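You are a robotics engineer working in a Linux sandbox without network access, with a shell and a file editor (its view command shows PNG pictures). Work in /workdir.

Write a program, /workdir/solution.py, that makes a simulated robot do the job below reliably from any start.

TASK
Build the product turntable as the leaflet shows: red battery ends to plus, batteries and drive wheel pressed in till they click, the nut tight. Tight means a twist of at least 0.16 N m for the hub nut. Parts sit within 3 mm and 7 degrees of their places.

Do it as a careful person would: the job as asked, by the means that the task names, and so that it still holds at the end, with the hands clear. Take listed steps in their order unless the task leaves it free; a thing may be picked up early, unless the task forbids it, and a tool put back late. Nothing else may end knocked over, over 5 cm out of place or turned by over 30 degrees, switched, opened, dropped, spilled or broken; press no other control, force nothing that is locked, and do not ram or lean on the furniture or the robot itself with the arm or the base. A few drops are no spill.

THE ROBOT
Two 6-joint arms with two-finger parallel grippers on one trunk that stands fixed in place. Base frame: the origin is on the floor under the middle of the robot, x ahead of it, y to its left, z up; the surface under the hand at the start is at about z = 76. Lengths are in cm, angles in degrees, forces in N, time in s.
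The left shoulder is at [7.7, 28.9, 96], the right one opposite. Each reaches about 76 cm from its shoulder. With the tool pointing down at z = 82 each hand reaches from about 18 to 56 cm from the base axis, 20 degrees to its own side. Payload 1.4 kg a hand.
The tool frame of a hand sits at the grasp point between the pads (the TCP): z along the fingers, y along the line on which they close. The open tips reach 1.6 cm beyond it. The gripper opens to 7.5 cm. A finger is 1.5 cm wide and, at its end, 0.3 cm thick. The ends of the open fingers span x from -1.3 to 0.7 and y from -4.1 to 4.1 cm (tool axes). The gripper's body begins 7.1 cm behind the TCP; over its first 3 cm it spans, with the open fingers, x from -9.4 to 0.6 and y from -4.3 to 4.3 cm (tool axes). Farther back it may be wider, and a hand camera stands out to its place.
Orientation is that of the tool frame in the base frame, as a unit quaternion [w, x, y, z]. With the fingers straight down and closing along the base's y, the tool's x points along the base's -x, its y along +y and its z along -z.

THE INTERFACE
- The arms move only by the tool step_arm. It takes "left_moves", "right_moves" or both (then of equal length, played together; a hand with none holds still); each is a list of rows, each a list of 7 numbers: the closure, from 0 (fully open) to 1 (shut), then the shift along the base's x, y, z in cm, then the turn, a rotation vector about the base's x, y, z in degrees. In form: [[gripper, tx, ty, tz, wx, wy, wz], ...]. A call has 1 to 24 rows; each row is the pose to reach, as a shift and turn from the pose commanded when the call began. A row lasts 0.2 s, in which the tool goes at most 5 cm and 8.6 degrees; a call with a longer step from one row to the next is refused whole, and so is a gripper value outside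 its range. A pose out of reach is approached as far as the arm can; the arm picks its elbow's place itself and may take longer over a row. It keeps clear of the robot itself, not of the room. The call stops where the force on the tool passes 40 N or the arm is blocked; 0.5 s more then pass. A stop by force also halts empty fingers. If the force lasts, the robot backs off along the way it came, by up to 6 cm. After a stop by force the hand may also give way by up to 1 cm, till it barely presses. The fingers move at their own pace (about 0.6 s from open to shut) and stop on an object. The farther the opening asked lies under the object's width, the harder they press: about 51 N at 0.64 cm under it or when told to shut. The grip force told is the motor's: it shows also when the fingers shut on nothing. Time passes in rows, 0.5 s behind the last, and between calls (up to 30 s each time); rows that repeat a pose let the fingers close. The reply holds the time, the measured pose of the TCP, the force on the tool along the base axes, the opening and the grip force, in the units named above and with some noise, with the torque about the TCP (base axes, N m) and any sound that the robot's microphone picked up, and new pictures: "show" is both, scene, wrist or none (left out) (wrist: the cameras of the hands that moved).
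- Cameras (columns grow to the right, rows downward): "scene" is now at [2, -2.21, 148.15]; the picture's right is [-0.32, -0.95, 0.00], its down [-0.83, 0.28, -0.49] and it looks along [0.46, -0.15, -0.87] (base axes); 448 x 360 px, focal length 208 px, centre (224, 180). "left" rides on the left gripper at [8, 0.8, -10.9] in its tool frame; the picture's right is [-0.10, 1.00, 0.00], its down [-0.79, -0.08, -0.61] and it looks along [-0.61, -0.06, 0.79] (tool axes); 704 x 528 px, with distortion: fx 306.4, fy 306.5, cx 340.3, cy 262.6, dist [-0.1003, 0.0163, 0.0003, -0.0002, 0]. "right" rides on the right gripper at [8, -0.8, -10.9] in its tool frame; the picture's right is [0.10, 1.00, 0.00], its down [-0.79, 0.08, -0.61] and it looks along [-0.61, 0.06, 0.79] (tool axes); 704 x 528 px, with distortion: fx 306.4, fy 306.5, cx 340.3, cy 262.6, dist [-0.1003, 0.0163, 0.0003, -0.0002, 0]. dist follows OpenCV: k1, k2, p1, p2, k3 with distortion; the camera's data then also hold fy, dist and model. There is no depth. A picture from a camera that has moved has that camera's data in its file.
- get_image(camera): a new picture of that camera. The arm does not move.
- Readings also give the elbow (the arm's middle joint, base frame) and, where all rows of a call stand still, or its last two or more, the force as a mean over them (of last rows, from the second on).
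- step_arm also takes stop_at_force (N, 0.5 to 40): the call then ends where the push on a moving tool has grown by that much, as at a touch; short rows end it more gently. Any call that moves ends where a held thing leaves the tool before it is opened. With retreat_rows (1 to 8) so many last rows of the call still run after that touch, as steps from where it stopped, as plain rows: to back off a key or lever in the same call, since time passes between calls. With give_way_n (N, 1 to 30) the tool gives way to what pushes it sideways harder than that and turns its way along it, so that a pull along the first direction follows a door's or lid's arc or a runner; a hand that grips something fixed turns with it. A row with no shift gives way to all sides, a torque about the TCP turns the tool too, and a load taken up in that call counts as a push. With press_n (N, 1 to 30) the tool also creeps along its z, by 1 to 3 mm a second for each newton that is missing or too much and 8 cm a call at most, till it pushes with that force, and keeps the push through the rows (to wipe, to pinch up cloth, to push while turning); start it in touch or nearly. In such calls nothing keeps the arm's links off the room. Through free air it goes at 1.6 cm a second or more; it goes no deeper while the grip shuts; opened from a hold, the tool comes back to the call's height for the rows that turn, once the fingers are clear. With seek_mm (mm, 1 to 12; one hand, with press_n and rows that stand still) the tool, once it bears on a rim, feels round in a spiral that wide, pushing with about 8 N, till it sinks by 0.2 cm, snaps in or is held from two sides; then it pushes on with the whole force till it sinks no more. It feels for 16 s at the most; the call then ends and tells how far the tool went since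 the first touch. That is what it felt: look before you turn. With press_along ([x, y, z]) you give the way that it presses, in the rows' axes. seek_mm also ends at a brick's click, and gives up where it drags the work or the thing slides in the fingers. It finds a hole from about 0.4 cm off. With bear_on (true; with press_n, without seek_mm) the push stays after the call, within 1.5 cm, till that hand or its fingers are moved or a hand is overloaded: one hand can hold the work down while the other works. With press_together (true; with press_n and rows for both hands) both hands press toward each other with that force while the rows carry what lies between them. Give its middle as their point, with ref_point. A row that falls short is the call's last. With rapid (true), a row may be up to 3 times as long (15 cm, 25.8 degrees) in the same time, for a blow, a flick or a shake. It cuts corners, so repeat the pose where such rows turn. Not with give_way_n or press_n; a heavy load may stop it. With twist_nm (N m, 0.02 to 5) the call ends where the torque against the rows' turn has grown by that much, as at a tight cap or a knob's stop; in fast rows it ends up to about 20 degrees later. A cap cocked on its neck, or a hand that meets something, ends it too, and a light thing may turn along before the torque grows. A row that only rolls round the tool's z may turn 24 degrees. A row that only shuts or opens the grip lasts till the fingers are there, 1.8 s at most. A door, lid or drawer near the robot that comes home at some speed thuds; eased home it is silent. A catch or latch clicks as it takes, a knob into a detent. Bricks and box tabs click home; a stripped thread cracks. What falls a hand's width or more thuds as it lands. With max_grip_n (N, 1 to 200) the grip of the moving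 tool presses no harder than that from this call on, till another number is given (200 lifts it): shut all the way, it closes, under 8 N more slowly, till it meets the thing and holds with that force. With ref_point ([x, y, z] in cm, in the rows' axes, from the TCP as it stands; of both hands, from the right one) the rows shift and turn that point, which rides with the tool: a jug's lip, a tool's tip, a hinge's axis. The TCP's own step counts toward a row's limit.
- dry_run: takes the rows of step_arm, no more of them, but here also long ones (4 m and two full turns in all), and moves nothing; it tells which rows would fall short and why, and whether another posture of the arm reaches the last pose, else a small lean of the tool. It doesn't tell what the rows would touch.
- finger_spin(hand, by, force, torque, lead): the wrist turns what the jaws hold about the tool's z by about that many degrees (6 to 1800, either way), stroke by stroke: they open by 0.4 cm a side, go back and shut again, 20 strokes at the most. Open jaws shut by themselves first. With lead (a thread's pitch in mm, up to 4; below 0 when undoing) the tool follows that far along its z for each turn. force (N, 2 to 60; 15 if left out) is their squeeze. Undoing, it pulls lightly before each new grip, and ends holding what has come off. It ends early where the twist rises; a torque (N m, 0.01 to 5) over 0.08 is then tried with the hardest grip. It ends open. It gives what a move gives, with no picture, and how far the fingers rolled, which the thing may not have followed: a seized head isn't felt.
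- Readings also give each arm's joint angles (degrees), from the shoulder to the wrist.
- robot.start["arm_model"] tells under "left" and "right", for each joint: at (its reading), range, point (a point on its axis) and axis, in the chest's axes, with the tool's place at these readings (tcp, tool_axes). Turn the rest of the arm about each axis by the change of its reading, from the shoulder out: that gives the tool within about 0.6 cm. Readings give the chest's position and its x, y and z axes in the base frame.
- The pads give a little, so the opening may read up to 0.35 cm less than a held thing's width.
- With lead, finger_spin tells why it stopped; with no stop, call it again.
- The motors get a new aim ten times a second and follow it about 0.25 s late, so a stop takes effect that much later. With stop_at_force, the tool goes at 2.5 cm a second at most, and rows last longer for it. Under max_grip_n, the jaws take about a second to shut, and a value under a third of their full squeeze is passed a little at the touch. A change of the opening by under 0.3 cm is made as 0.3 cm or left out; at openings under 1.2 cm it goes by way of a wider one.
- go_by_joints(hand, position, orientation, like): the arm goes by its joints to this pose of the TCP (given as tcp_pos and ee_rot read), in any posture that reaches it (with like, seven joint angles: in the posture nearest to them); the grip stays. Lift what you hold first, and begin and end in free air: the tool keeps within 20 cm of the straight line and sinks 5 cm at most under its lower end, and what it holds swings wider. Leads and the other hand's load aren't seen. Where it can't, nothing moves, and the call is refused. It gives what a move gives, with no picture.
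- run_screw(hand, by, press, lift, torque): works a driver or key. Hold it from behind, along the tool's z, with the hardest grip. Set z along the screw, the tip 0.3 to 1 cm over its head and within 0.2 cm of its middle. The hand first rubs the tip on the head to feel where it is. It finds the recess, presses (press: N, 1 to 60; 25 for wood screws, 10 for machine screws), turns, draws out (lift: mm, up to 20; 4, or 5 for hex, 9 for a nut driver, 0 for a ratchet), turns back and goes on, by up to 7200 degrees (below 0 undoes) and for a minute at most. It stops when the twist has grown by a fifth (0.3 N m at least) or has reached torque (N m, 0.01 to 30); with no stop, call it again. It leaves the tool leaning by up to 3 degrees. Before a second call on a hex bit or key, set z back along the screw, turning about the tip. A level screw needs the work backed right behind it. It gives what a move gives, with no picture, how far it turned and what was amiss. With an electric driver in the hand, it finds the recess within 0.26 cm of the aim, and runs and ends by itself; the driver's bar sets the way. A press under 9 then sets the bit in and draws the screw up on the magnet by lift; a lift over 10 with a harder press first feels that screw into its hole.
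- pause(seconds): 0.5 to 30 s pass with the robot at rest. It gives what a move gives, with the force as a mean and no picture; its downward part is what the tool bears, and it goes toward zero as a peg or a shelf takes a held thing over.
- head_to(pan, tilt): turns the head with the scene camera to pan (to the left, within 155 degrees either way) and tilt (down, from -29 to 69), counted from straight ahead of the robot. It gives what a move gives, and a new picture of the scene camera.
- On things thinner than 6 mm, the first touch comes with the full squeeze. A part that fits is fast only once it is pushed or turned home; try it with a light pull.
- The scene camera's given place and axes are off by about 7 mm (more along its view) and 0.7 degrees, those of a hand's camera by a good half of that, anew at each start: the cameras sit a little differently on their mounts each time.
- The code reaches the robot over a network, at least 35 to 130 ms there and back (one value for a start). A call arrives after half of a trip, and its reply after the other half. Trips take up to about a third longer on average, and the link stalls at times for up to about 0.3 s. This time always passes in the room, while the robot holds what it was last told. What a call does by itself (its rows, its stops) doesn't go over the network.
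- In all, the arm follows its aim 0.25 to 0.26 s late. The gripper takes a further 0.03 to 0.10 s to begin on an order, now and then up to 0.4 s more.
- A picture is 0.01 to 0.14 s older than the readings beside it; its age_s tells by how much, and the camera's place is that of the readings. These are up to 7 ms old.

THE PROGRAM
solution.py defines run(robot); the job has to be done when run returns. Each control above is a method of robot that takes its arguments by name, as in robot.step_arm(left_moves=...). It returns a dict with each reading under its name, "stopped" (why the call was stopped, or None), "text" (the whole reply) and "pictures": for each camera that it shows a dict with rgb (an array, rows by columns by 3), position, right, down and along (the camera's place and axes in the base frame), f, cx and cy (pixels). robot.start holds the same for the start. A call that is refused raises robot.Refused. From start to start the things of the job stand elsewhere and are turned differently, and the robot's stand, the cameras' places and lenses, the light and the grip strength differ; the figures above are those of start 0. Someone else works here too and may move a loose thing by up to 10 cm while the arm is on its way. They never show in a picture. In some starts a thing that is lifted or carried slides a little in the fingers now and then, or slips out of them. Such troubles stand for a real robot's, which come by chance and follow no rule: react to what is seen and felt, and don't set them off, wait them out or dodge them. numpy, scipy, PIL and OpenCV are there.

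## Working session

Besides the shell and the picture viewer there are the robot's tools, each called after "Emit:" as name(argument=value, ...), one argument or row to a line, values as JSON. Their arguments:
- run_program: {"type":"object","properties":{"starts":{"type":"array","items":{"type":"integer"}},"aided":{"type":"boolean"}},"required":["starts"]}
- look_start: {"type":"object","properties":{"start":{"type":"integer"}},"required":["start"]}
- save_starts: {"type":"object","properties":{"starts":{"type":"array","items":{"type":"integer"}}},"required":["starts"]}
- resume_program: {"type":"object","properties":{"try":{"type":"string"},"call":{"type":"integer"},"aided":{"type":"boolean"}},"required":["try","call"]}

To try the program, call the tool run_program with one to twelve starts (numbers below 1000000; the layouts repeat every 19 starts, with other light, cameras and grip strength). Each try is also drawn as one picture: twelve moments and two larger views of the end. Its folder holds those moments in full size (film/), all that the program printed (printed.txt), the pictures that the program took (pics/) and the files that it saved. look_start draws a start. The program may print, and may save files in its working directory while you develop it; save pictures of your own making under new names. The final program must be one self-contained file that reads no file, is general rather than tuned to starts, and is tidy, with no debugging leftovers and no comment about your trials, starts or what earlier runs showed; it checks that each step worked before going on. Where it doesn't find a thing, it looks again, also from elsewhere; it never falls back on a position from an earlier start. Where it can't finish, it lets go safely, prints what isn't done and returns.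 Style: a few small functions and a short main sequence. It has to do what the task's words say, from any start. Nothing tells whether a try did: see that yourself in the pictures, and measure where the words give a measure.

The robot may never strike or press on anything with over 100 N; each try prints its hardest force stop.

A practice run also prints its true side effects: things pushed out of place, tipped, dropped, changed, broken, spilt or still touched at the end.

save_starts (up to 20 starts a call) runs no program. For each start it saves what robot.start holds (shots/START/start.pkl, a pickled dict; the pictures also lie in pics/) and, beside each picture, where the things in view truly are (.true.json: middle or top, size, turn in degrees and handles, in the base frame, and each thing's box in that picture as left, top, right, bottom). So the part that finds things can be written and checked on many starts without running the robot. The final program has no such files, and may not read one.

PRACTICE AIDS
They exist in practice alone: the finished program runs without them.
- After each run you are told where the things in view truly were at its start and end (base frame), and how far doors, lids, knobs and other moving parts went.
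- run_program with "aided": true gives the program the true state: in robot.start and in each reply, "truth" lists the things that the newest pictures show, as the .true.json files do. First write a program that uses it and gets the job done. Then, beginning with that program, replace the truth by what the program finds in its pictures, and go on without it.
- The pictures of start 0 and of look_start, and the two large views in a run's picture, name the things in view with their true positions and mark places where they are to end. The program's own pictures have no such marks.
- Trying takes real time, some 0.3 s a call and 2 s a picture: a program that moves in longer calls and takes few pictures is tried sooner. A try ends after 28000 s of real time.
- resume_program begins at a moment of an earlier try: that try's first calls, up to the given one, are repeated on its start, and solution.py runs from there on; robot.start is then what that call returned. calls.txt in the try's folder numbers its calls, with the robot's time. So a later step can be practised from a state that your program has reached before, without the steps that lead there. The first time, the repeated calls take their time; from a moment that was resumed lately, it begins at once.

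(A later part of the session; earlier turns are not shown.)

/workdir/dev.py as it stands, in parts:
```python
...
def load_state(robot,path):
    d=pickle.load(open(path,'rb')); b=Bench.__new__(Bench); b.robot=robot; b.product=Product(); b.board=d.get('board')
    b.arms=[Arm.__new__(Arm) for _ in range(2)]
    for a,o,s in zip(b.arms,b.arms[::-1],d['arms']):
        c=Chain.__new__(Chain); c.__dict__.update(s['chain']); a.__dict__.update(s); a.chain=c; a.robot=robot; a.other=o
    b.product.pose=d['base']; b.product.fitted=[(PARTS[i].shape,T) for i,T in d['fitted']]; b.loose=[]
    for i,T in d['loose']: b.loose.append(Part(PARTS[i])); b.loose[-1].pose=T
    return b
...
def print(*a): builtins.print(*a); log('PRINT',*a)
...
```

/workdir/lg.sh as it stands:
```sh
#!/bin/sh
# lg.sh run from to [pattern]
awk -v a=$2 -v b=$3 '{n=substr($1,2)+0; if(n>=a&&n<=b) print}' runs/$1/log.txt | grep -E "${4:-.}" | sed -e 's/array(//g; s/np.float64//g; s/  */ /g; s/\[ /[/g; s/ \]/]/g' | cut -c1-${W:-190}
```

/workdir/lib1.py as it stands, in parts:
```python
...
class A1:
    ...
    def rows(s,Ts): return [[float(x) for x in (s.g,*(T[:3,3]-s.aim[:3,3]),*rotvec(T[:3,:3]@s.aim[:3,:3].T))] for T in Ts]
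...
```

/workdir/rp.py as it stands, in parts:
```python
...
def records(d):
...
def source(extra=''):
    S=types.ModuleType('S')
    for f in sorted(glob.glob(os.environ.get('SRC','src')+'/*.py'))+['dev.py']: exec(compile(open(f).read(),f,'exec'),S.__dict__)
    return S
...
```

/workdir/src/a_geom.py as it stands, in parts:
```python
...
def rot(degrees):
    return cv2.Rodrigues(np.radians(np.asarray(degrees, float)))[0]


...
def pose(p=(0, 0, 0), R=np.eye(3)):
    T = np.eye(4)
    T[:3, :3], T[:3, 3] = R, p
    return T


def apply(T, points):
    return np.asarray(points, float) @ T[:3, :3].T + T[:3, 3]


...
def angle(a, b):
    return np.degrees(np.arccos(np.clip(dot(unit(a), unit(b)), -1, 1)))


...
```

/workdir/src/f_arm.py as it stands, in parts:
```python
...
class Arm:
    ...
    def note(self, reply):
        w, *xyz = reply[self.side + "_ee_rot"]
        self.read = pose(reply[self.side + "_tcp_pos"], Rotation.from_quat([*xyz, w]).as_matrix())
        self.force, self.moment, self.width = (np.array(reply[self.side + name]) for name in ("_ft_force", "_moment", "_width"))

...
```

Emit:
run_program(
  starts=[21,22,23,25,27,29,30,31,32,33,36,37],
  aided=true,
)

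```text
start 21: the program ran to its end; ended at 219 s after 85 calls; force stops 0; side effects: none; picture: runs/030_start21/film.png
truly, at the start (base frame, cm): turntable base middle [40.5, -4.4, 80.7], turned -90.0 degrees; roller middle [46.6, 17.3, 77.8], turned 163.0 degrees; roller middle [39.1, 7.6, 78.6], turned -1.0 degrees; roller middle [37.6, 11.2, 78.4], turned -88.0 degrees; motor middle [28.4, -4.0, 78.4], turned 11.0 degrees; platter middle [38.0, -29.4, 78.2], turned 12.0 degrees; plinth middle [58.7, -17.7, 78.6], turned 13.0 degrees; battery middle [51.6, 12.0, 78.3], turned 162.0 degrees; battery middle [56.0, -0.6, 77.5], turned -51.0 degrees; drive wheel middle [41.2, 18.7, 77.3], turned -90.0 degrees; hub nut middle [27.1, 8.4, 77.1], turned -14.0 degrees; ribbed parts board middle [41.7, 10.6, 77.2], turned -90.0 degrees; birch work board middle [42.5, -6.7, 76.4], turned -90.0 degrees
truly, at the end (base frame, cm): turntable base middle [40.5, -4.4, 80.7], turned -90.0 degrees; roller middle [46.6, 17.3, 77.8], turned 163.0 degrees; roller middle [39.1, 7.6, 78.6], turned -1.0 degrees; roller middle [37.6, 11.2, 78.4], turned -88.0 degrees; motor middle [28.4, -4.0, 78.4], turned 11.0 degrees; platter middle [38.0, -29.4, 78.2], turned 12.0 degrees; plinth middle [58.7, -17.7, 78.6], turned 13.0 degrees; battery middle [51.6, 12.0, 78.3], turned 162.0 degrees; battery middle [56.0, -0.6, 77.5], turned -51.0 degrees; hub nut middle [27.1, 8.4, 77.1], turned -14.0 degrees; ribbed parts board middle [41.7, 10.6, 77.2], turned -90.0 degrees; birch work board middle [42.5, -6.7, 76.4], turned -90.0 degrees; table tripod middle [60.1, -57.8, 94.2], turned -90.0 degrees; mobile phone middle [55.3, -65.5, 108.4], turned -112.0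 degrees; pocket camera middle [60.0, -60.1, 109.4], turned -112.0 degrees; camera swivel arm middle [60.6, -58.5, 114.3], turned to -0.0 degrees (shut -90.0, open 90.0)
truly, parts that move: camera swivel arm turns from -90 (shut) to 90 (open) degrees: -0 at the start, -0 to -0 on the way, -0 at the end; right mouse button slides from 0 (shut) to 1 (open) mm: -0 at the start, -0 to -0 on the way, -0 at the end; mouse wheel turns from 0 (shut) to 360 (open) degrees: -0 at the start, -0 to -0 on the way, -0 at the end; ear plug case lid turns from 0 (shut) to 170 (open) degrees: 26 at the start, 26 to 26 on the way, 26 at the end; camera head turns from -45 (shut) to 45 (open) degrees: -0 at the start, -0 to -0 on the way, -0 at the end

start 22: the program ran to its end; ended at 241 s after 90 calls; force stops 0; side effects: none; picture: runs/030_start22/film.png
truly, at the start (base frame, cm): turntable base middle [41.8, -16.1, 80.7], turned -169.0 degrees; roller middle [59.0, -13.9, 77.8], turned -65.0 degrees; roller middle [50.7, 9.1, 77.7], turned 172.0 degrees; roller middle [42.3, -6.7, 77.8], turned -2.0 degrees; motor middle [29.7, -2.0, 77.2], turned 86.0 degrees; platter middle [43.1, -41.1, 78.2], turned -112.0 degrees; plinth middle [61.8, -27.4, 78.9], turned 143.0 degrees; battery middle [59.9, -6.0, 77.5], turned 150.0 degrees; battery middle [38.9, 13.1, 77.5], turned -168.0 degrees; drive wheel middle [46.0, 11.3, 77.3], turned -90.0 degrees; hub nut middle [58.2, 11.4, 77.5], turned 1.0 degrees; ribbed parts board middle [46.5, 3.2, 77.2], turned -90.0 degrees; birch work board middle [47.5, -14.0, 76.4], turned -90.0 degrees; demonstration ear block middle [61.5, 38.4, 78.1], turned -90.0 degrees
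truly, at the end (base frame, cm): turntable base middle [41.8, -16.1, 80.7], turned -169.0 degrees; roller middle [59.0, -13.9, 77.8], turned -65.0 degrees; roller middle [50.7, 9.1, 77.7], turned 172.0 degrees; roller middle [42.3, -6.7, 77.8], turned -2.0 degrees; motor middle [29.7, -2.0, 77.2], turned 86.0 degrees; platter middle [43.1, -41.1, 78.2], turned -112.0 degrees; plinth middle [61.8, -27.4, 78.9], turned 143.0 degrees; battery middle [59.9, -6.0, 77.5], turned 150.0 degrees; battery middle [38.9, 13.1, 77.5], turned -168.0 degrees; drive wheel middle [46.0, 11.3, 77.3], turned -90.0 degrees; hub nut middle [58.2, 11.4, 77.5], turned 1.0 degrees; ribbed parts board middle [46.5, 3.2, 77.2], turned -90.0 degrees; demonstration ear block middle [61.5, 38.4, 78.1], turned -90.0 degrees; birch work board middle [47.5, -14.0, 76.4], turned -90.0 degrees; turntable leaflet middle [80.4, -12.2, 89.3], turned -97.0 degrees
truly, parts that move: right mouse button slides from 0 (shut) to 1 (open) mm: -0 at the start, -0 to -0 on the way, -0 at the end; mouse wheel turns from 0 (shut) to 360 (open) degrees: -0 at the start, -0 to -0 on the way, -0 at the end

start 23: the program ran to its end; ended at 190 s after 80 calls; force stops 0; side effects: none; picture: runs/030_start23/film.png
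truly, at the start (base frame, cm): turntable base middle [50.6, 1.5, 80.7], turned -91.0 degrees; roller middle [39.2, 23.1, 77.8], turned 163.0 degrees; roller middle [45.4, 16.6, 78.4], turned -94.0 degrees; roller middle [52.7, 10.8, 77.7], turned 144.0 degrees; motor middle [34.9, 1.8, 77.2], turned -92.0 degrees; platter middle [50.4, -24.4, 78.2], turned -173.0 degrees; plinth middle [68.4, -1.9, 78.7], turned -75.0 degrees; battery middle [67.8, 10.8, 77.3], turned 167.0 degrees; battery middle [57.3, 22.1, 77.5], turned -160.0 degrees; drive wheel middle [47.9, 24.3, 77.3], turned -177.0 degrees; hub nut middle [62.6, 27.1, 77.5], turned -121.0 degrees; ribbed parts board middle [51.7, 16.5, 77.2], turned -91.0 degrees; birch work board middle [52.5, -0.7, 76.4], turned -91.0 degrees
truly, at the end (base frame, cm): turntable base middle [50.6, 1.5, 80.7], turned -91.0 degrees; roller middle [39.2, 23.1, 77.8], turned 163.0 degrees; roller middle [45.4, 16.6, 78.4], turned -94.0 degrees; motor middle [34.9, 1.8, 77.2], turned -92.0 degrees; platter middle [50.4, -24.4, 78.2], turned -173.0 degrees; plinth middle [68.4, -1.9, 78.7], turned -75.0 degrees; battery middle [67.8, 10.8, 77.3], turned 167.0 degrees; battery middle [57.3, 22.1, 77.5], turned -160.0 degrees; drive wheel middle [47.9, 24.3, 77.3], turned -177.0 degrees; hub nut middle [62.6, 27.1, 77.5], turned -121.0 degrees; ribbed parts board middle [51.7, 16.5, 77.2], turned -91.0 degrees; birch work board middle [52.5, -0.7, 76.4], turned -91.0 degrees; demonstration ear block middle [66.5, 53.4, 78.1], turned -90.0 degrees; turntable leaflet middle [86.1, 5.3, 89.3], turned -88.0 degrees; mobile phone middle [65.3, -60.4, 108.4], turned -112.0 degrees; table tripod middle [70.1, -52.7, 94.2], turned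 -90.0 degrees
truly, parts that move: right mouse button slides from 0 (shut) to 1 (open) mm: -0 at the start, -0 to -0 on the way, -0 at the end; mouse wheel turns from 0 (shut) to 360 (open) degrees: -0 at the start, -0 to -0 on the way, -0 at the end; left mouse button slides from 0 (shut) to 1 (open) mm: -0 at the start, -0 to -0 on the way, -0 at the end

start 25: the program ran to its end; ended at 208 s after 80 calls; force stops 0; side effects: none; picture: runs/030_start25/film.png
truly, at the start (base frame, cm): turntable base middle [45.4, -1.7, 80.7], turned -85.0 degrees; roller middle [60.3, 12.0, 77.8], turned -47.0 degrees; roller middle [45.7, 11.0, 78.5], turned 68.0 degrees; roller middle [49.3, 13.1, 78.6], turned -113.0 degrees; motor middle [59.1, 18.4, 78.4], turned -172.0 degrees; platter middle [43.4, -26.8, 78.2], turned 97.0 degrees; plinth middle [60.5, -13.7, 78.9], turned 132.0 degrees; battery middle [34.6, -7.3, 77.5], turned 88.0 degrees; battery middle [47.3, -12.9, 77.5], turned -3.0 degrees; drive wheel middle [43.9, 21.4, 77.3], turned -85.0 degrees; hub nut middle [58.2, 24.8, 77.5], turned -24.0 degrees; ribbed parts board middle [45.1, 13.3, 77.2], turned -85.0 degrees; birch work board middle [47.5, -3.8, 76.4], turned -85.0 degrees; demonstration ear block middle [61.5, 48.4, 78.1], turned -90.0 degrees
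truly, at the end (base frame, cm): turntable base middle [45.4, -1.7, 80.7], turned -85.0 degrees; roller middle [60.3, 12.0, 77.8], turned -47.0 degrees; roller middle [45.7, 11.0, 78.5], turned 68.0 degrees; roller middle [49.3, 13.1, 78.6], turned -113.0 degrees; motor middle [59.1, 18.4, 78.4], turned -172.0 degrees; platter middle [43.4, -26.8, 78.2], turned 97.0 degrees; plinth middle [60.5, -13.7, 78.9], turned 132.0 degrees; battery middle [34.6, -7.3, 77.5], turned 88.0 degrees; battery middle [47.3, -12.9, 77.5], turned -3.0 degrees; drive wheel middle [43.9, 21.4, 77.3], turned -85.0 degrees; hub nut middle [58.2, 24.8, 77.5], turned -24.0 degrees; ribbed parts board middle [45.1, 13.3, 77.2], turned -85.0 degrees; turntable leaflet middle [81.6, 10.5, 89.3], turned -79.0 degrees; birch work board middle [47.5, -3.8, 76.4], turned -85.0 degrees; mobile phone middle [60.3, -65.5, 108.4], turned -112.0 degrees; table tripod middle [65.1, -57.8, 94.2], turned -90.0 degrees
truly, parts that move: right mouse button slides from 0 (shut) to 1 (open) mm: -0 at the start, -0 to -0 on the way, -0 at the end; mouse wheel turns from 0 (shut) to 360 (open) degrees: -0 at the start, -0 to -0 on the way, -0 at the end; left mouse button slides from 0 (shut) to 1 (open) mm: -0 at the start, -0 to -0 on the way, -0 at the end
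TROUBLE the motor isn't where it was

start 27: the program ran to its end; ended at 217 s after 83 calls; force stops 0; side effects: none; picture: runs/030_start27/film.png
truly, at the start (base frame, cm): turntable base middle [45.4, -7.4, 80.7], turned -90.0 degrees; roller middle [56.2, -12.8, 77.8], turned -75.0 degrees; roller middle [41.1, 15.5, 77.8], turned 1.0 degrees; roller middle [47.0, 10.2, 78.4], turned -83.0 degrees; motor middle [41.7, 17.8, 78.4], turned -94.0 degrees; platter middle [38.8, -30.9, 78.2], turned 22.0 degrees; plinth middle [31.1, -12.5, 78.6], turned 98.0 degrees; battery middle [62.4, -5.8, 77.4], turned -168.0 degrees; battery middle [53.2, 0.1, 77.5], turned 16.0 degrees; drive wheel middle [50.0, 16.4, 77.3], turned 172.0 degrees; hub nut middle [61.6, 8.1, 77.5], turned -37.0 degrees; ribbed parts board middle [46.5, 7.6, 77.2], turned -90.0 degrees; birch work board middle [47.3, -9.7, 76.4], turned -90.0 degrees
truly, at the end (base frame, cm): turntable base middle [45.4, -7.4, 80.7], turned -90.0 degrees; roller middle [56.2, -12.8, 77.8], turned -75.0 degrees; roller middle [41.1, 15.5, 77.8], turned 1.0 degrees; roller middle [47.0, 10.2, 78.4], turned -83.0 degrees; motor middle [41.7, 17.8, 78.4], turned -94.0 degrees; platter middle [38.8, -30.9, 78.2], turned 22.0 degrees; plinth middle [31.1, -12.5, 78.6], turned 98.0 degrees; battery middle [62.4, -5.8, 77.4], turned -168.0 degrees; battery middle [53.2, 0.1, 77.5], turned 16.0 degrees; drive wheel middle [50.0, 16.4, 77.3], turned 172.0 degrees; hub nut middle [61.6, 8.1, 77.5], turned -37.0 degrees; ribbed parts board middle [46.5, 7.6, 77.2], turned -90.0 degrees; turntable leaflet middle [82.7, 8.3, 89.3], turned -94.0 degrees; birch work board middle [47.3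, -9.7, 76.4], turned -90.0 degrees; demonstration ear block middle [61.5, 43.4, 78.1], turned -90.0 degrees; table tripod middle [65.1, -62.8, 94.2], turned -90.0 degrees
truly, parts that move: right mouse button slides from 0 (shut) to 1 (open) mm: -0 at the start, -0 to -0 on the way, -0 at the end; left mouse button slides from 0 (shut) to 1 (open) mm: -0 at the start, -0 to -0 on the way, -0 at the end; ear plug case lid turns from 0 (shut) to 170 (open) degrees: 26 at the start, 26 to 26 on the way, 26 at the end

start 29: the program ran to its end; ended at 193 s after 79 calls; force stops 0; side effects: none; picture: runs/030_start29/film.png
truly, at the start (base frame, cm): turntable base middle [51.8, 2.8, 80.7], turned -86.0 degrees; roller middle [68.7, 18.1, 76.9], turned 80.0 degrees; roller middle [51.3, 13.2, 77.7], turned -17.0 degrees; roller middle [55.6, 24.4, 77.8], turned -50.0 degrees; motor middle [46.3, 31.5, 77.2], turned 2.0 degrees; platter middle [46.5, -23.6, 78.2], turned -43.0 degrees; plinth middle [66.7, -9.6, 78.9], turned -8.0 degrees; battery middle [38.5, 2.2, 77.3], turned 19.0 degrees; battery middle [66.6, 4.0, 77.5], turned 31.0 degrees; drive wheel middle [50.8, 25.9, 77.3], turned -86.0 degrees; hub nut middle [37.9, 9.3, 76.9], turned 70.0 degrees; ribbed parts board middle [51.9, 17.8, 77.2], turned -86.0 degrees; birch work board middle [54.0, 0.7, 76.4], turned -86.0 degrees
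truly, at the end (base frame, cm): turntable base middle [51.8, 2.8, 80.7], turned -86.0 degrees; roller middle [68.7, 18.1, 76.9], turned 80.0 degrees; roller middle [51.3, 13.2, 77.7], turned -17.0 degrees; roller middle [55.6, 24.4, 77.8], turned -50.0 degrees; motor middle [46.3, 31.5, 77.2], turned 2.0 degrees; platter middle [46.5, -23.6, 78.2], turned -43.0 degrees; plinth middle [66.7, -9.6, 78.9], turned -8.0 degrees; battery middle [38.5, 2.2, 77.3], turned 19.0 degrees; battery middle [66.6, 4.0, 77.5], turned 31.0 degrees; drive wheel middle [50.8, 25.9, 77.3], turned -86.0 degrees; hub nut middle [37.9, 9.3, 76.9], turned 70.0 degrees; ribbed parts board middle [51.9, 17.8, 77.2], turned -86.0 degrees; birch work board middle [54.0, 0.7, 76.4], turned -86.0 degrees; mobile phone middle [65.3, -60.5, 108.4], turned -112.0 degrees
truly, parts that move: right mouse button slides from 0 (shut) to 1 (open) mm: -0 at the start, -0 to -0 on the way, -0 at the end; mouse wheel turns from 0 (shut) to 360 (open) degrees: -0 at the start, -0 to -0 on the way, -0 at the end; ear plug case lid turns from 0 (shut) to 170 (open) degrees: 26 at the start, 26 to 26 on the way, 26 at the end; left mouse button slides from 0 (shut) to 1 (open) mm: -0 at the start, -0 to -0 on the way, -0 at the end

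start 30: the program ran to its end; ended at 206 s after 79 calls; force stops 0; side effects: none; picture: runs/030_start30/film.png
truly, at the start (base frame, cm): turntable base middle [35.3, 2.2, 80.7], turned -91.0 degrees; roller middle [23.1, 7.4, 77.8], turned -165.0 degrees; roller middle [31.0, 16.9, 78.6], turned -160.0 degrees; roller middle [30.5, 24.8, 77.8], turned -22.0 degrees; motor middle [20.0, 27.3, 77.2], turned -93.0 degrees; platter middle [41.4, -21.0, 78.2], turned 0.0 degrees; plinth middle [53.4, 7.0, 78.7], turned -50.0 degrees; battery middle [42.2, 27.4, 77.5], turned 134.0 degrees; battery middle [49.1, 23.0, 77.5], turned 173.0 degrees; drive wheel middle [36.2, 25.3, 77.3], turned -91.0 degrees; hub nut middle [53.1, 17.7, 76.9], turned 71.0 degrees; birch work board middle [37.3, -0.1, 76.4], turned -91.0 degrees; ribbed parts board middle [36.6, 17.2, 77.2], turned -91.0 degrees; demonstration ear block middle [51.5, 53.4, 78.1], turned -90.0 degrees
truly, at the end (base frame, cm): turntable base middle [35.3, 2.2, 80.7], turned -91.0 degrees; roller middle [23.1, 7.4, 77.8], turned -165.0 degrees; roller middle [31.0, 16.9, 78.6], turned -160.0 degrees; roller middle [30.5, 24.8, 77.8], turned -22.0 degrees; motor middle [20.0, 27.3, 77.2], turned -93.0 degrees; platter middle [41.4, -21.0, 78.2], turned 0.0 degrees; plinth middle [53.4, 7.0, 78.7], turned -50.0 degrees; battery middle [42.2, 27.4, 77.5], turned 134.0 degrees; battery middle [49.1, 23.0, 77.5], turned 173.0 degrees; drive wheel middle [36.2, 25.3, 77.3], turned -91.0 degrees; hub nut middle [53.1, 17.7, 76.9], turned 71.0 degrees; ribbed parts board middle [36.6, 17.2, 77.2], turned -91.0 degrees; turntable leaflet middle [68.9, 8.1, 89.3], turned -93.0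 degrees; birch work board middle [37.3, -0.1, 76.4], turned -91.0 degrees; table tripod middle [55.1, -52.8, 94.2], turned -90.0 degrees; mobile phone middle [50.3, -60.5, 108.4], turned -112.0 degrees
truly, parts that move: camera swivel arm turns from -90 (shut) to 90 (open) degrees: -0 at the start, -0 to -0 on the way, -0 at the end; right mouse button slides from 0 (shut) to 1 (open) mm: -0 at the start, -0 to -0 on the way, -0 at the end; mouse wheel turns from 0 (shut) to 360 (open) degrees: -0 at the start, -0 to -0 on the way, -0 at the end
TROUBLE the right arm was stopped: out of reach

start 31: the program ran to its end; ended at 213 s after 81 calls; force stops 0; side effects: none; picture: runs/030_start31/film.png
truly, at the start (base frame, cm): turntable base middle [34.4, -8.7, 80.7], turned -91.0 degrees; roller middle [23.1, 3.6, 77.8], turned 18.0 degrees; roller middle [36.1, 4.0, 78.5], turned -29.0 degrees; roller middle [28.8, 12.3, 77.7], turned 163.0 degrees; motor middle [22.6, -1.0, 78.4], turned -61.0 degrees; platter middle [40.6, -35.4, 78.2], turned -141.0 degrees; plinth middle [51.6, -12.2, 78.8], turned 117.0 degrees; battery middle [49.9, 9.1, 77.5], turned 2.0 degrees; battery middle [49.2, 1.8, 77.5], turned 98.0 degrees; drive wheel middle [39.2, 12.6, 77.3], turned 167.0 degrees; hub nut middle [22.5, 19.0, 76.7], turned 60.0 degrees; ribbed parts board middle [35.8, 6.3, 77.2], turned -91.0 degrees; birch work board middle [36.3, -11.0, 76.4], turned -91.0 degrees; turntable leaflet middle [69.3, -5.9, 89.3], turned -83.0 degrees; demonstration ear block middle [51.5, 43.4, 78.1], turned -90.0 degrees
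truly, at the end (base frame, cm): turntable base middle [34.4, -8.7, 80.7], turned -91.0 degrees; roller middle [23.1, 3.6, 77.8], turned 18.0 degrees; roller middle [36.1, 4.0, 78.5], turned -29.0 degrees; roller middle [28.8, 12.3, 77.7], turned 163.0 degrees; motor middle [22.6, -1.0, 78.4], turned -61.0 degrees; platter middle [40.6, -35.4, 78.2], turned -141.0 degrees; plinth middle [51.6, -12.2, 78.8], turned 117.0 degrees; battery middle [49.9, 9.1, 77.5], turned 2.0 degrees; battery middle [49.2, 1.8, 77.5], turned 98.0 degrees; drive wheel middle [39.2, 12.6, 77.3], turned 167.0 degrees; hub nut middle [22.5, 19.0, 76.7], turned 60.0 degrees; ribbed parts board middle [35.8, 6.3, 77.2], turned -91.0 degrees; birch work board middle [36.3, -11.0, 76.4], turned -91.0 degrees; table tripod middle [55.1, -62.8, 94.2], turned -90.0 degrees; mobile phone middle [50.3, -70.5, 108.4], turned -112.0 degrees; pocket camera middle [55.0, -65.1, 109.4], turned -112.0 degrees
truly, parts that move: camera swivel arm turns from -90 (shut) to 90 (open) degrees: -0 at the start, -0 to -0 on the way, -0 at the end; right mouse button slides from 0 (shut) to 1 (open) mm: -0 at the start, -0 to -0 on the way, -0 at the end; mouse wheel turns from 0 (shut) to 360 (open) degrees: -0 at the start, -0 to -0 on the way, -0 at the end

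start 32: the program ran to its end; ended at 204 s after 81 calls; force stops 0; side effects: none; picture: runs/030_start32/film.png
truly, at the start (base frame, cm): turntable base middle [45.5, -1.8, 80.7], turned -90.0 degrees; roller middle [35.3, 19.3, 77.8], turned -57.0 degrees; roller middle [47.1, 11.5, 78.5], turned 57.0 degrees; roller middle [46.9, 15.8, 78.5], turned -52.0 degrees; motor middle [39.3, 27.0, 77.2], turned 2.0 degrees; platter middle [38.7, -24.4, 78.2], turned 25.0 degrees; plinth middle [61.9, -1.2, 78.9], turned -126.0 degrees; battery middle [60.9, 9.9, 77.5], turned 81.0 degrees; drive wheel middle [44.1, 22.2, 77.3], turned -110.0 degrees; hub nut middle [53.2, 22.9, 77.5], turned -102.0 degrees; birch work board middle [47.5, -4.0, 76.4], turned -90.0 degrees; ribbed parts board middle [46.5, 13.3, 77.2], turned -90.0 degrees; demonstration ear block middle [61.5, 48.4, 78.1], turned -90.0 degrees
truly, at the end (base frame, cm): turntable base middle [45.5, -1.8, 80.7], turned -90.0 degrees; roller middle [35.3, 19.3, 77.8], turned -57.0 degrees; roller middle [47.1, 11.5, 78.5], turned 57.0 degrees; roller middle [46.9, 15.8, 78.5], turned -52.0 degrees; motor middle [39.3, 27.0, 77.2], turned 2.0 degrees; platter middle [38.7, -24.4, 78.2], turned 25.0 degrees; plinth middle [61.9, -1.2, 78.9], turned -126.0 degrees; battery middle [60.9, 9.9, 77.5], turned 81.0 degrees; battery middle [62.9, 15.7, 77.3], turned 1.0 degrees; drive wheel middle [44.1, 22.2, 77.3], turned -110.0 degrees; hub nut middle [53.2, 22.9, 77.5], turned -102.0 degrees; ribbed parts board middle [46.5, 13.3, 77.2], turned -90.0 degrees; birch work board middle [47.5, -4.0, 76.4], turned -90.0 degrees; turntable leaflet middle [82.1, -3.3, 89.3], turned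 -91.0 degrees; mobile phone middle [60.3, -65.4, 108.4], turned -112.0 degrees; table tripod middle [65.1, -57.7, 94.2], turned -90.0 degrees
truly, parts that move: right mouse button slides from 0 (shut) to 1 (open) mm: -0 at the start, -0 to -0 on the way, -0 at the end; mouse wheel turns from 0 (shut) to 360 (open) degrees: -0 at the start, -0 to -0 on the way, -0 at the end; camera swivel arm turns from -90 (shut) to 90 (open) degrees: -0 at the start, -0 to -0 on the way, -0 at the end

start 33: the program ran to its end; ended at 206 s after 81 calls; force stops 0; side effects: none; picture: runs/030_start33/film.png
truly, at the start (base frame, cm): turntable base middle [40.2, -9.8, 80.7], turned -90.0 degrees; roller middle [28.5, -9.3, 77.8], turned -94.0 degrees; roller middle [38.2, 4.5, 78.6], turned 55.0 degrees; roller middle [43.8, 4.0, 78.4], turned -147.0 degrees; motor middle [28.5, -17.1, 78.4], turned 98.0 degrees; platter middle [54.8, -30.2, 78.2], turned 180.0 degrees; plinth middle [58.0, -14.7, 78.7], turned -43.0 degrees; battery middle [55.0, 3.1, 77.5], turned -178.0 degrees; battery middle [28.4, 5.8, 77.5], turned -72.0 degrees; drive wheel middle [40.7, 13.3, 77.3], turned -90.0 degrees; hub nut middle [56.0, -6.1, 77.5], turned -140.0 degrees; ribbed parts board middle [41.2, 5.2, 77.2], turned -90.0 degrees; birch work board middle [42.2, -12.0, 76.4], turned -90.0 degrees
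truly, at the end (base frame, cm): turntable base middle [40.2, -9.8, 80.7], turned -90.0 degrees; roller middle [28.5, -9.3, 77.8], turned -94.0 degrees; roller middle [38.2, 4.5, 78.6], turned 55.0 degrees; roller middle [43.8, 4.0, 78.4], turned -147.0 degrees; motor middle [28.5, -17.1, 78.4], turned 98.0 degrees; platter middle [54.8, -30.2, 78.2], turned 180.0 degrees; plinth middle [58.0, -14.7, 78.7], turned -43.0 degrees; battery middle [55.0, 3.1, 77.5], turned -178.0 degrees; battery middle [28.4, 5.8, 77.5], turned -72.0 degrees; drive wheel middle [40.7, 13.3, 77.3], turned -90.0 degrees; hub nut middle [56.0, -6.1, 77.5], turned -140.0 degrees; birch work board middle [42.2, -12.0, 76.4], turned -90.0 degrees; ribbed parts board middle [41.2, 5.2, 77.2], turned -90.0 degrees; turntable leaflet middle [77.2, -2.0, 89.3], turned -91.0 degrees; demonstration ear block middle [56.5, 43.4, 78.1], turned -90.0 degrees; right mouse button middle [74.8, -45.4, 78.5], slid to -0.0 (shut 0.0, open 0.1)
truly, parts that move: camera swivel arm turns from -90 (shut) to 90 (open) degrees: -0 at the start, -0 to -0 on the way, -0 at the end; right mouse button slides from 0 (shut) to 1 (open) mm: -0 at the start, -0 to -0 on the way, -0 at the end; mouse wheel turns from 0 (shut) to 360 (open) degrees: -0 at the start, -0 to -0 on the way, -0 at the end; left mouse button slides from 0 (shut) to 1 (open) mm: -0 at the start, -0 to -0 on the way, -0 at the end

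start 36: the program ran to its end; ended at 206 s after 81 calls; force stops 0; side effects: none; picture: runs/030_start36/film.png
truly, at the start (base frame, cm): turntable base middle [50.5, -6.8, 80.7], turned -90.0 degrees; roller middle [39.7, 15.7, 77.8], turned -14.0 degrees; roller middle [56.2, 10.5, 78.6], turned 158.0 degrees; roller middle [47.0, 15.5, 77.8], turned -44.0 degrees; motor middle [44.0, 16.3, 78.4], turned -90.0 degrees; platter middle [45.7, -27.2, 78.2], turned 179.0 degrees; plinth middle [66.0, -12.4, 78.9], turned -47.0 degrees; battery middle [36.9, 6.5, 77.2], turned -173.0 degrees; battery middle [57.7, 19.8, 77.3], turned -73.0 degrees; drive wheel middle [48.2, 17.5, 77.3], turned 2.0 degrees; hub nut middle [38.3, 0.1, 77.5], turned 112.0 degrees; birch work board middle [52.5, -9.0, 76.4], turned -90.0 degrees; ribbed parts board middle [51.5, 8.2, 77.2], turned -90.0 degrees
truly, at the end (base frame, cm): turntable base middle [50.5, -6.8, 80.7], turned -90.0 degrees; roller middle [39.7, 15.7, 77.8], turned -14.0 degrees; roller middle [56.2, 10.5, 78.6], turned 158.0 degrees; roller middle [47.0, 15.5, 77.8], turned -44.0 degrees; motor middle [44.0, 16.3, 78.4], turned -90.0 degrees; platter middle [45.7, -27.2, 78.2], turned 179.0 degrees; plinth middle [66.0, -12.4, 78.9], turned -47.0 degrees; battery middle [36.9, 6.5, 77.2], turned -173.0 degrees; hub nut middle [38.3, 0.1, 77.5], turned 112.0 degrees; ribbed parts board middle [51.5, 8.2, 77.2], turned -90.0 degrees; birch work board middle [52.5, -9.0, 76.4], turned -90.0 degrees
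truly, parts that move: right mouse button slides from 0 (shut) to 1 (open) mm: -0 at the start, -0 to -0 on the way, -0 at the end; mouse wheel turns from 0 (shut) to 360 (open) degrees: -0 at the start, -0 to -0 on the way, -0 at the end

start 37: the program ran to its end; ended at 220 s after 82 calls; force stops 0; side effects: none; picture: runs/030_start37/film.png
truly, at the start (base frame, cm): turntable base middle [40.5, -11.8, 80.7], turned -90.0 degrees; roller middle [59.3, 2.2, 77.0], turned 91.0 degrees; roller middle [36.2, -3.1, 77.8], turned -171.0 degrees; roller middle [39.5, 8.6, 77.7], turned -178.0 degrees; motor middle [26.7, 13.0, 78.0], turned 123.0 degrees; platter middle [34.6, -35.1, 78.2], turned 35.0 degrees; plinth middle [52.8, -27.3, 78.9], turned -53.0 degrees; battery middle [33.1, 11.8, 77.5], turned 112.0 degrees; battery middle [54.9, -14.2, 77.5], turned -129.0 degrees; drive wheel middle [39.0, 12.1, 77.3], turned 1.0 degrees; hub nut middle [56.6, 14.8, 77.1], turned 105.0 degrees; ribbed parts board middle [41.5, 3.2, 77.2], turned -90.0 degrees; birch work board middle [42.5, -14.0, 76.4], turned -90.0 degrees; demonstration ear block middle [56.5, 38.4, 78.1], turned -90.0 degrees
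truly, at the end (base frame, cm): turntable base middle [40.5, -11.8, 80.7], turned -90.0 degrees; roller middle [59.3, 2.2, 77.0], turned 91.0 degrees; roller middle [36.2, -3.1, 77.8], turned -171.0 degrees; roller middle [39.5, 8.6, 77.7], turned -178.0 degrees; motor middle [26.7, 13.0, 78.0], turned 123.0 degrees; platter middle [34.6, -35.1, 78.2], turned 35.0 degrees; plinth middle [52.8, -27.3, 78.9], turned -53.0 degrees; battery middle [33.1, 11.8, 77.5], turned 112.0 degrees; battery middle [54.9, -14.2, 77.5], turned -129.0 degrees; drive wheel middle [39.0, 12.1, 77.3], turned 1.0 degrees; hub nut middle [56.6, 14.8, 77.1], turned 105.0 degrees; ribbed parts board middle [41.5, 3.2, 77.2], turned -90.0 degrees; demonstration ear block middle [56.5, 38.4, 78.1], turned -90.0 degrees; turntable leaflet middle [77.8, -6.3, 89.3], turned -98.0 degrees; birch work board middle [42.5, -14.0, 76.4], turned -90.0 degrees; table tripod middle [60.1, -67.8, 94.2], turned -90.0 degrees
truly, parts that move: right mouse button slides from 0 (shut) to 1 (open) mm: -0 at the start, -0 to -0 on the way, -0 at the end; camera head turns from -45 (shut) to 45 (open) degrees: -0 at the start, -0 to -0 on the way, -0 at the end; mouse wheel turns from 0 (shut) to 360 (open) degrees: -0 at the start, -0 to -0 on the way, -0 at the end; ear plug case lid turns from 0 (shut) to 170 (open) degrees: 26 at the start, 26 to 26 on the way, 26 at the end
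TROUBLE the motor isn't where it was
TROUBLE the hub nut isn't where it was
```

```bash
cd /workdir && cat > e30.py <<'E'
from dv import *
def truths(d):
    T={}
    for k,a,o in records(d):
        for t in o.get('truth') or []:
            if t.get('centre'): T[(t['name'],tuple(t['centre']))]=t
    return list(T.values())
def to_arm(S,b,T):
    B=[t for t in T if t['name']=='turntable base'][0]
    return b.product.pose@S.inv(S.pose([*B['centre'][:2],76.8],S.rot(S.Z*B['yaw'])))
if __name__=='__main__':
  S=source(); rows={}
  for d in sorted(glob.glob('runs/030*')):
    b=S.load_state(None,d+'/state_1.pkl'); T=truths(d); A=to_arm(S,b,T)
    for p in b.loose:
        if p.pose is None: print(d,p.kind.name,'none'); continue
        c=p.pose[:3,3]+(p.pose[:3,2]*.6 if p.kind.name=='motor' else 0)
        t=min((t for t in T if t['name']==p.kind.name),key=lambda t:S.norm(S.apply(A,t['centre'])-c)); e=c-S.apply(A,t['centre'])
        tilt=S.angle(p.pose[:3,2],S.Z); 
        if p.kind.name in('battery','roller'): tilt=abs(90-tilt); tt=min(t['tilt'],180-t['tilt'])
        else: tt=t['tilt']
        rows.setdefault(p.kind.name,[]).append(f"{d[-2:]}:{S.norm(e[:2]):.1f}/{e[2]:+.2f}/{tilt:.0f}({tt})")
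  for k,v in rows.items(): print(k,' '.join(v))
E
python e30.py; grep -h "found" runs/030*/log.txt | awk '{k=$3; v=($4=="wheel"||$4=="nut")?$5:$4; if(!(k in m)||v<m[k])m[k]=v} END{for(k in m)print k,m[k]}'; grep -E "TROUBLE|Looking|>>" runs/030*/log.txt | cut -c1-220
```

```text
platter 21:0.2/-0.02/0(0) 22:0.1/+0.19/0(0) 23:0.5/+0.13/0(0) 25:0.2/-0.19/0(0) 27:0.2/-0.11/0(0) 29:0.5/-0.22/5(6) 30:0.3/+0.21/0(0) 31:0.3/-0.08/0(0) 32:0.2/-0.10/0(0) 33:0.2/+0.18/0(0) 36:0.2/+0.04/0(0) 37:0.2/-0.08/0(0)
plinth 21:0.3/+0.17/11(11) 22:0.6/+0.65/1(0) 23:0.3/+0.20/13(13) 25:0.3/+0.18/0(0) 27:0.0/+0.12/12(12) 29:0.3/-0.02/0(0) 30:0.1/+0.23/12(12) 31:0.2/+0.33/15(16) 32:0.4/+0.24/1(0) 33:0.1/+0.26/14(14) 36:0.4/+0.14/1(0) 37:0.0/+0.19/0(0)
drive wheel 21:0.5/+0.20/0(0) 22:0.5/+0.09/0(0) 23:0.2/+0.25/0(0) 25:0.4/+0.14/0(0) 27:0.4/+0.36/1(0) 29:0.5/+0.30/0(0) 30:0.4/+0.13/0(0) 31:0.5/+0.15/0(0) 32:0.1/+0.21/0(0) 33:0.5/+0.10/1(0) 36:0.3/+0.23/0(0) 37:0.2/+0.11/0(0)
battery 21:0.2/+0.24/1(0) 21:0.3/+0.25/11(11) 22:2.2/-0.06/2(0) 22:0.4/+0.09/1(0) 23:0.1/+0.13/0(0) 23:1.1/+0.07/5(16) 25:0.1/+0.08/0(0) 25:0.1/+0.06/1(0) 27:0.2/+0.18/0(0) 27:0.7/-0.04/16(17) 29:0.1/+0.31/1(0) 29:0.4/+0.33/14(15) 30:0.2/+0.14/0(0) 30:0.3/+0.03/2(0) 31:0.7/+0.14/0(0) 31:0.3/+0.09/1(0) 32:0.3/+0.16/1(0) 32:0.2/-0.00/15(15) 33:0.4/+0.24/0(0) 33:0.1/+0.05/1(0) 36:0.1/+0.29/14(14) 36:0.2/-0.05/14(15) 37:0.2/+0.32/0(0) 37:0.1/+0.07/1(0)
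roller 21:0.3/+0.06/1(22) 21:0.3/+0.18/16(18) 21:0.5/-0.13/2(0) 22:0.3/+0.54/2(13) 22:0.8/+0.73/0(0) 22:0.4/+0.05/90(90) 23:0.2/-0.05/1(0) 23:0.0/+0.27/90(90) 23:0.2/-0.13/0(0) 25:0.1/-0.06/6(22) 25:0.1/+0.07/0(0) 25:0.3/-0.02/0(0) 27:0.2/+0.12/2(42) 27:0.4/+0.13/5(90) 27:0.4/+0.02/1(0) 29:0.1/+0.15/90(90) 29:0.4/+0.09/0(0) 29:1.1/+1.14/89(90) 30:0.2/+0.01/15(18) 30:0.2/+0.23/2(0) 30:0.3/-0.06/1(0) 31:0.2/+0.11/9(11) 31:0.3/+0.07/90(90) 31:0.3/+0.18/0(0) 32:0.0/-0.02/8(8) 32:0.2/-0.13/7(19) 32:0.0/-0.02/2(0) 33:0.3/+0.20/1(0) 33:0.3/+0.07/0(90) 33:0.2/+0.16/1(0) 36:0.2/+0.13/1(0) 36:0.3/+0.03/7(45) 36:0.2/+0.07/3(0) 37:0.2/+0.03/90(90) 37:0.3/+0.16/2(23) 37:0.1/+0.16/2(90)
motor 21:0.2/+0.69/0(0) 22:0.5/+0.01/88(90) 23:0.3/+0.34/88(90) 25:0.2/+0.26/1(0) 27:0.3/+0.35/1(0) 29:0.4/+0.03/87(90) 30:0.5/-0.49/89(90) 31:0.3/+0.53/0(0) 32:0.2/+0.06/87(90) 33:0.3/+0.29/1(0) 36:0.4/+0.23/1(0) 37:0.3/+0.26/25(26)
hub nut 21:0.4/+0.11/34(32) 22:0.4/-0.04/3(0) 23:0.3/-0.48/2(0) 25:0.5/-0.05/3(0) 27:0.4/+0.16/2(0) 29:0.3/+0.10/7(10) 30:0.1/+0.07/10(9) 31:0.6/+0.15/1(0) 32:0.2/+0.03/0(0) 33:0.3/+0.49/2(0) 36:0.3/+0.41/1(0) 37:1.5/+0.93/24(40)
battery 2.71
platter 2.08
motor 1.06
drive 3.01
hub 2.62
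roller 2.56
plinth 3.91
runs/030_start25/log.txt:[71] PRINT TROUBLE the motor isn't where it was
runs/030_start30/log.txt:[62] >> step_arm None left hand out of reach, approached as far as the arm can: row 23 (row 23: the arm would meet the robot's body; short by 1.8 cm and 0.0 degrees)
runs/030_start30/log.txt:[64] >> step_arm None left hand out of reach, approached as far as the arm can: row 9 (row 9: the arm would meet the robot's body; short by 0.2 cm and 8.0 degrees)
runs/030_start30/log.txt:[68] >> step_arm None right hand out of reach, approached as far as the arm can: row 17 (row 17: the arm would meet the robot's body; short by 2.5 cm and 0.0 degrees)
runs/030_start30/log.txt:[68] PRINT TROUBLE the right arm was stopped: out of reach
runs/030_start31/log.txt:[66] >> step_arm None right hand out of reach, approached as far as the arm can: row 23 (row 23: the arm would meet the robot's body; short by 2.0 cm and 0.0 degrees)
runs/030_start31/log.txt:[74] >> step_arm stopped in row 19 (left hand): the arm was blocked (arm near the robot's body); the commanded pose is now the measured one stopped in row 19 (left hand): the arm was blocked (arm
runs/030_start37/log.txt:[75] PRINT TROUBLE the motor isn't where it was
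runs/030_start37/log.txt:[82] PRINT TROUBLE the hub nut isn't where it was
```

```bash
cd /workdir && cat > t28.py <<'E'
from dv import *
S=source(); Z=S.Z
for d,n,side in(('030_start30',62,0),('030_start30',64,0),('030_start30',68,1),('030_start31',66,1),('030_start31',74,0)):
    rec=records('runs/'+d); b=S.load_state(None,f'runs/{d}/state_0.pkl'); arm=b.arms[side]
    k,a,o=rec[n]; arm.note(o); T=arm.read
    print(d,n,arm.side,'tcp',T[:3,3],'z',T[:3,2],'x',T[:3,0],'cam',S.apply(T,[8,0,-10.9]),'back',S.apply(T,[-9,0,-8]),'wrist',S.apply(T,arm.chain.wrist_in_tool),'q',arm.q,len(a[arm.side+'_moves']),np.round(a[arm.side+'_moves'][-1],0))
print(arm.chain.points,arm.chain.limits,arm.chain.wrist_in_tool)
E
python t28.py; W=200 ./lg.sh 030_start30 59 68; W=200 ./lg.sh 030_start31 63 76
```

```text
030_start30 62 left tcp [19.94 23.86 88.04] z [ 0.02 -0.03 -1.  ] x [-0.1   0.99 -0.04] cam [18.89 32.19 98.64] back [20.72 15.19 96.36] wrist [ 20.07  20.06 104.82] q [ 35.26 -19.25 143.2   53.97  89.06 -48.72] 24 [   0.  -12.   -1.   -0.    7.    9. -121.]
030_start30 64 left tcp [19.32 26.22 88.99] z [ 0.01 -0.02 -1.  ] x [-0.83  0.56 -0.02] cam [12.56 30.95 99.7 ] back [26.69 21.39 97.19] wrist [ 22.78  24.17 105.72] q [ 19.17 -18.33 140.44  56.82  88.89 -14.79] 22 [  0.   2.   4.  -4.  -3.   3. 132.]
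030_start30 68 right tcp [20.87 25.7  83.52] z [-0.19  0.35 -0.92] x [ 0.98  0.07 -0.18] cam [30.81 22.45 92.09] back [13.57 22.35 92.49] wrist [19.74 19.66 99.6 ] q [  74.52   57.83   53.64   51.46   73.91 -104.92] 17 [  1. -23.  22. -13.   8.  -6.  53.]
030_start31 66 right tcp [21.37  0.06 85.83] z [-0.03  0.15 -0.99] x [ 0.32 -0.94 -0.15] cam [24.29 -9.02 95.42] back [18.75  7.31 95.08] wrist [ 20.5    1.74 102.92] q [ 65.43  20.13 108.28  44.72  84.8  -43.11] 23 [ 0. -2. -0.  0. -1.  3. 97.]
030_start31 74 left tcp [20.98 18.77 85.82] z [ 0.   -0.18 -0.98] x [-0.14  0.97 -0.18] cam [19.77 28.55 95.08] back [22.24 11.48 95.32] wrist [ 21.53  17.54 102.96] q [ 38.77 -11.82 142.77  42.17  81.96 -42.44] 19 [ 0. -1. 19.  1. -7.  9. 90.]
[[  6.    30.01  91.91]
 [  7.7   28.95  96.  ]
 [ 14.41  24.76 121.18]
 [ 35.76  11.45 123.03]
 [ 39.18   9.32 115.67]
 [ 35.83  11.35 112.1 ]] [[-148.    173.  ]
 [ -88.    118.  ]
 [  27.76  175.  ]
 [ -88.     88.  ]
 [   2.    178.  ]
 [-118.    118.  ]] [ -4.4   -0.   -16.62]
[59] inspect roller [([29.66, 25.21, 77.46]), [-0.93, 0.37, -0.01]), 0.98), ([29.66, 25.21, 77.46]), [-0.93, 0.37, -0.01]), 0.98)]
[61] inspect roller [([29.68, 25.5 , 77.37]), [-0.93, 0.35, 0.02]), 0.86), ([29.67, 25.5 , 77.4]), [-0.93, 0.35, 0.02]), 0.85)]
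[61] fused [29.6 25.35 77.62] [-0.93 0.37 -0.01] 0.89 [([30.5, 24.8, 77.8], -22.0, 0)]
[61] PART motor
[62] >> step_arm None left hand out of reach, approached as far as the arm can: row 23 (row 23: the arm would meet the robot's body; short by 1.8 cm and 0.0 degrees)
[63] inspect motor [([19.52, 27.78, 77.42]), [-1. , -0.01, 0.03]), 0.71), ([19.52, 27.7 , 77.2]), [-1. , -0. , 0.04]), 0.72)]
[64] >> step_arm None left hand out of reach, approached as far as the arm can: row 9 (row 9: the arm would meet the robot's body; short by 0.2 cm and 8.0 degrees)
[65] inspect motor [([18.21, 27.76, 77.4]), [1. , -0.05, -0.08]), 0.63), ([18.32, 27.7 , 77.11]), [1. , -0.05, -0.07]), 0.67)]
[65] fused [19.14 27.57 76.58] [1. -0.03 0.01] 0.49 [([20.0, 27.3, 77.2], -93.0, 90)]
[65] HOVER motor right 16 3.1
[68] >> step_arm None right hand out of reach, approached as far as the arm can: row 17 (row 17: the arm would meet the robot's body; short by 2.5 cm and 0.0 degrees)
[68] PRINT TROUBLE the right arm was stopped: out of reach
[68] PART hub nut
[65] inspect motor [([22.46, -0.59, 78.42]), [-0.02, -0.02, 1.]), 0.49), ([22.57, -0.57, 78.2]), [-0.01, -0.02, 1.]), 0.49)]
[66] >> step_arm None right hand out of reach, approached as far as the arm can: row 23 (row 23: the arm would meet the robot's body; short by 2.0 cm and 0.0 degrees)
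[67] inspect motor [([22.52, -0.53, 78.45]), [0.01, -0.05, 1.]), 0.69), ([22.49, -0.46, 78.32]), [0.02, -0.05, 1.]), 0.68)]
[67] fused [22.51 -0.53 78.37] [-0.01 -0.02 1.] 0.57 [([22.6, -1.0, 78.4], -61.0, 0)]
[67] HOVER motor left 3 0.0
[71] see_part 0.62 [0.12 -0.52 -0.08] 1.6
[73] see_part 0.66 [0.07 0.03 -0.08] 0.3
[73] PART hub nut
[74] >> step_arm stopped in row 19 (left hand): the arm was blocked (arm near the robot's body); the commanded pose is now the measured one stopped in row 19 (left hand): the arm was blocked (arm near
[75] inspect hub nut [([22.46, 19.41, 77.04]), [-0.03, -0.03, 1.]), 0.88), ([22.68, 19.54, 77.61]), [0.26, -0.44, 0.86]), 0.52), ([22.47, 19.34, 76.92]), [-0.03, -0.02, 1.]), 0.92)]
```

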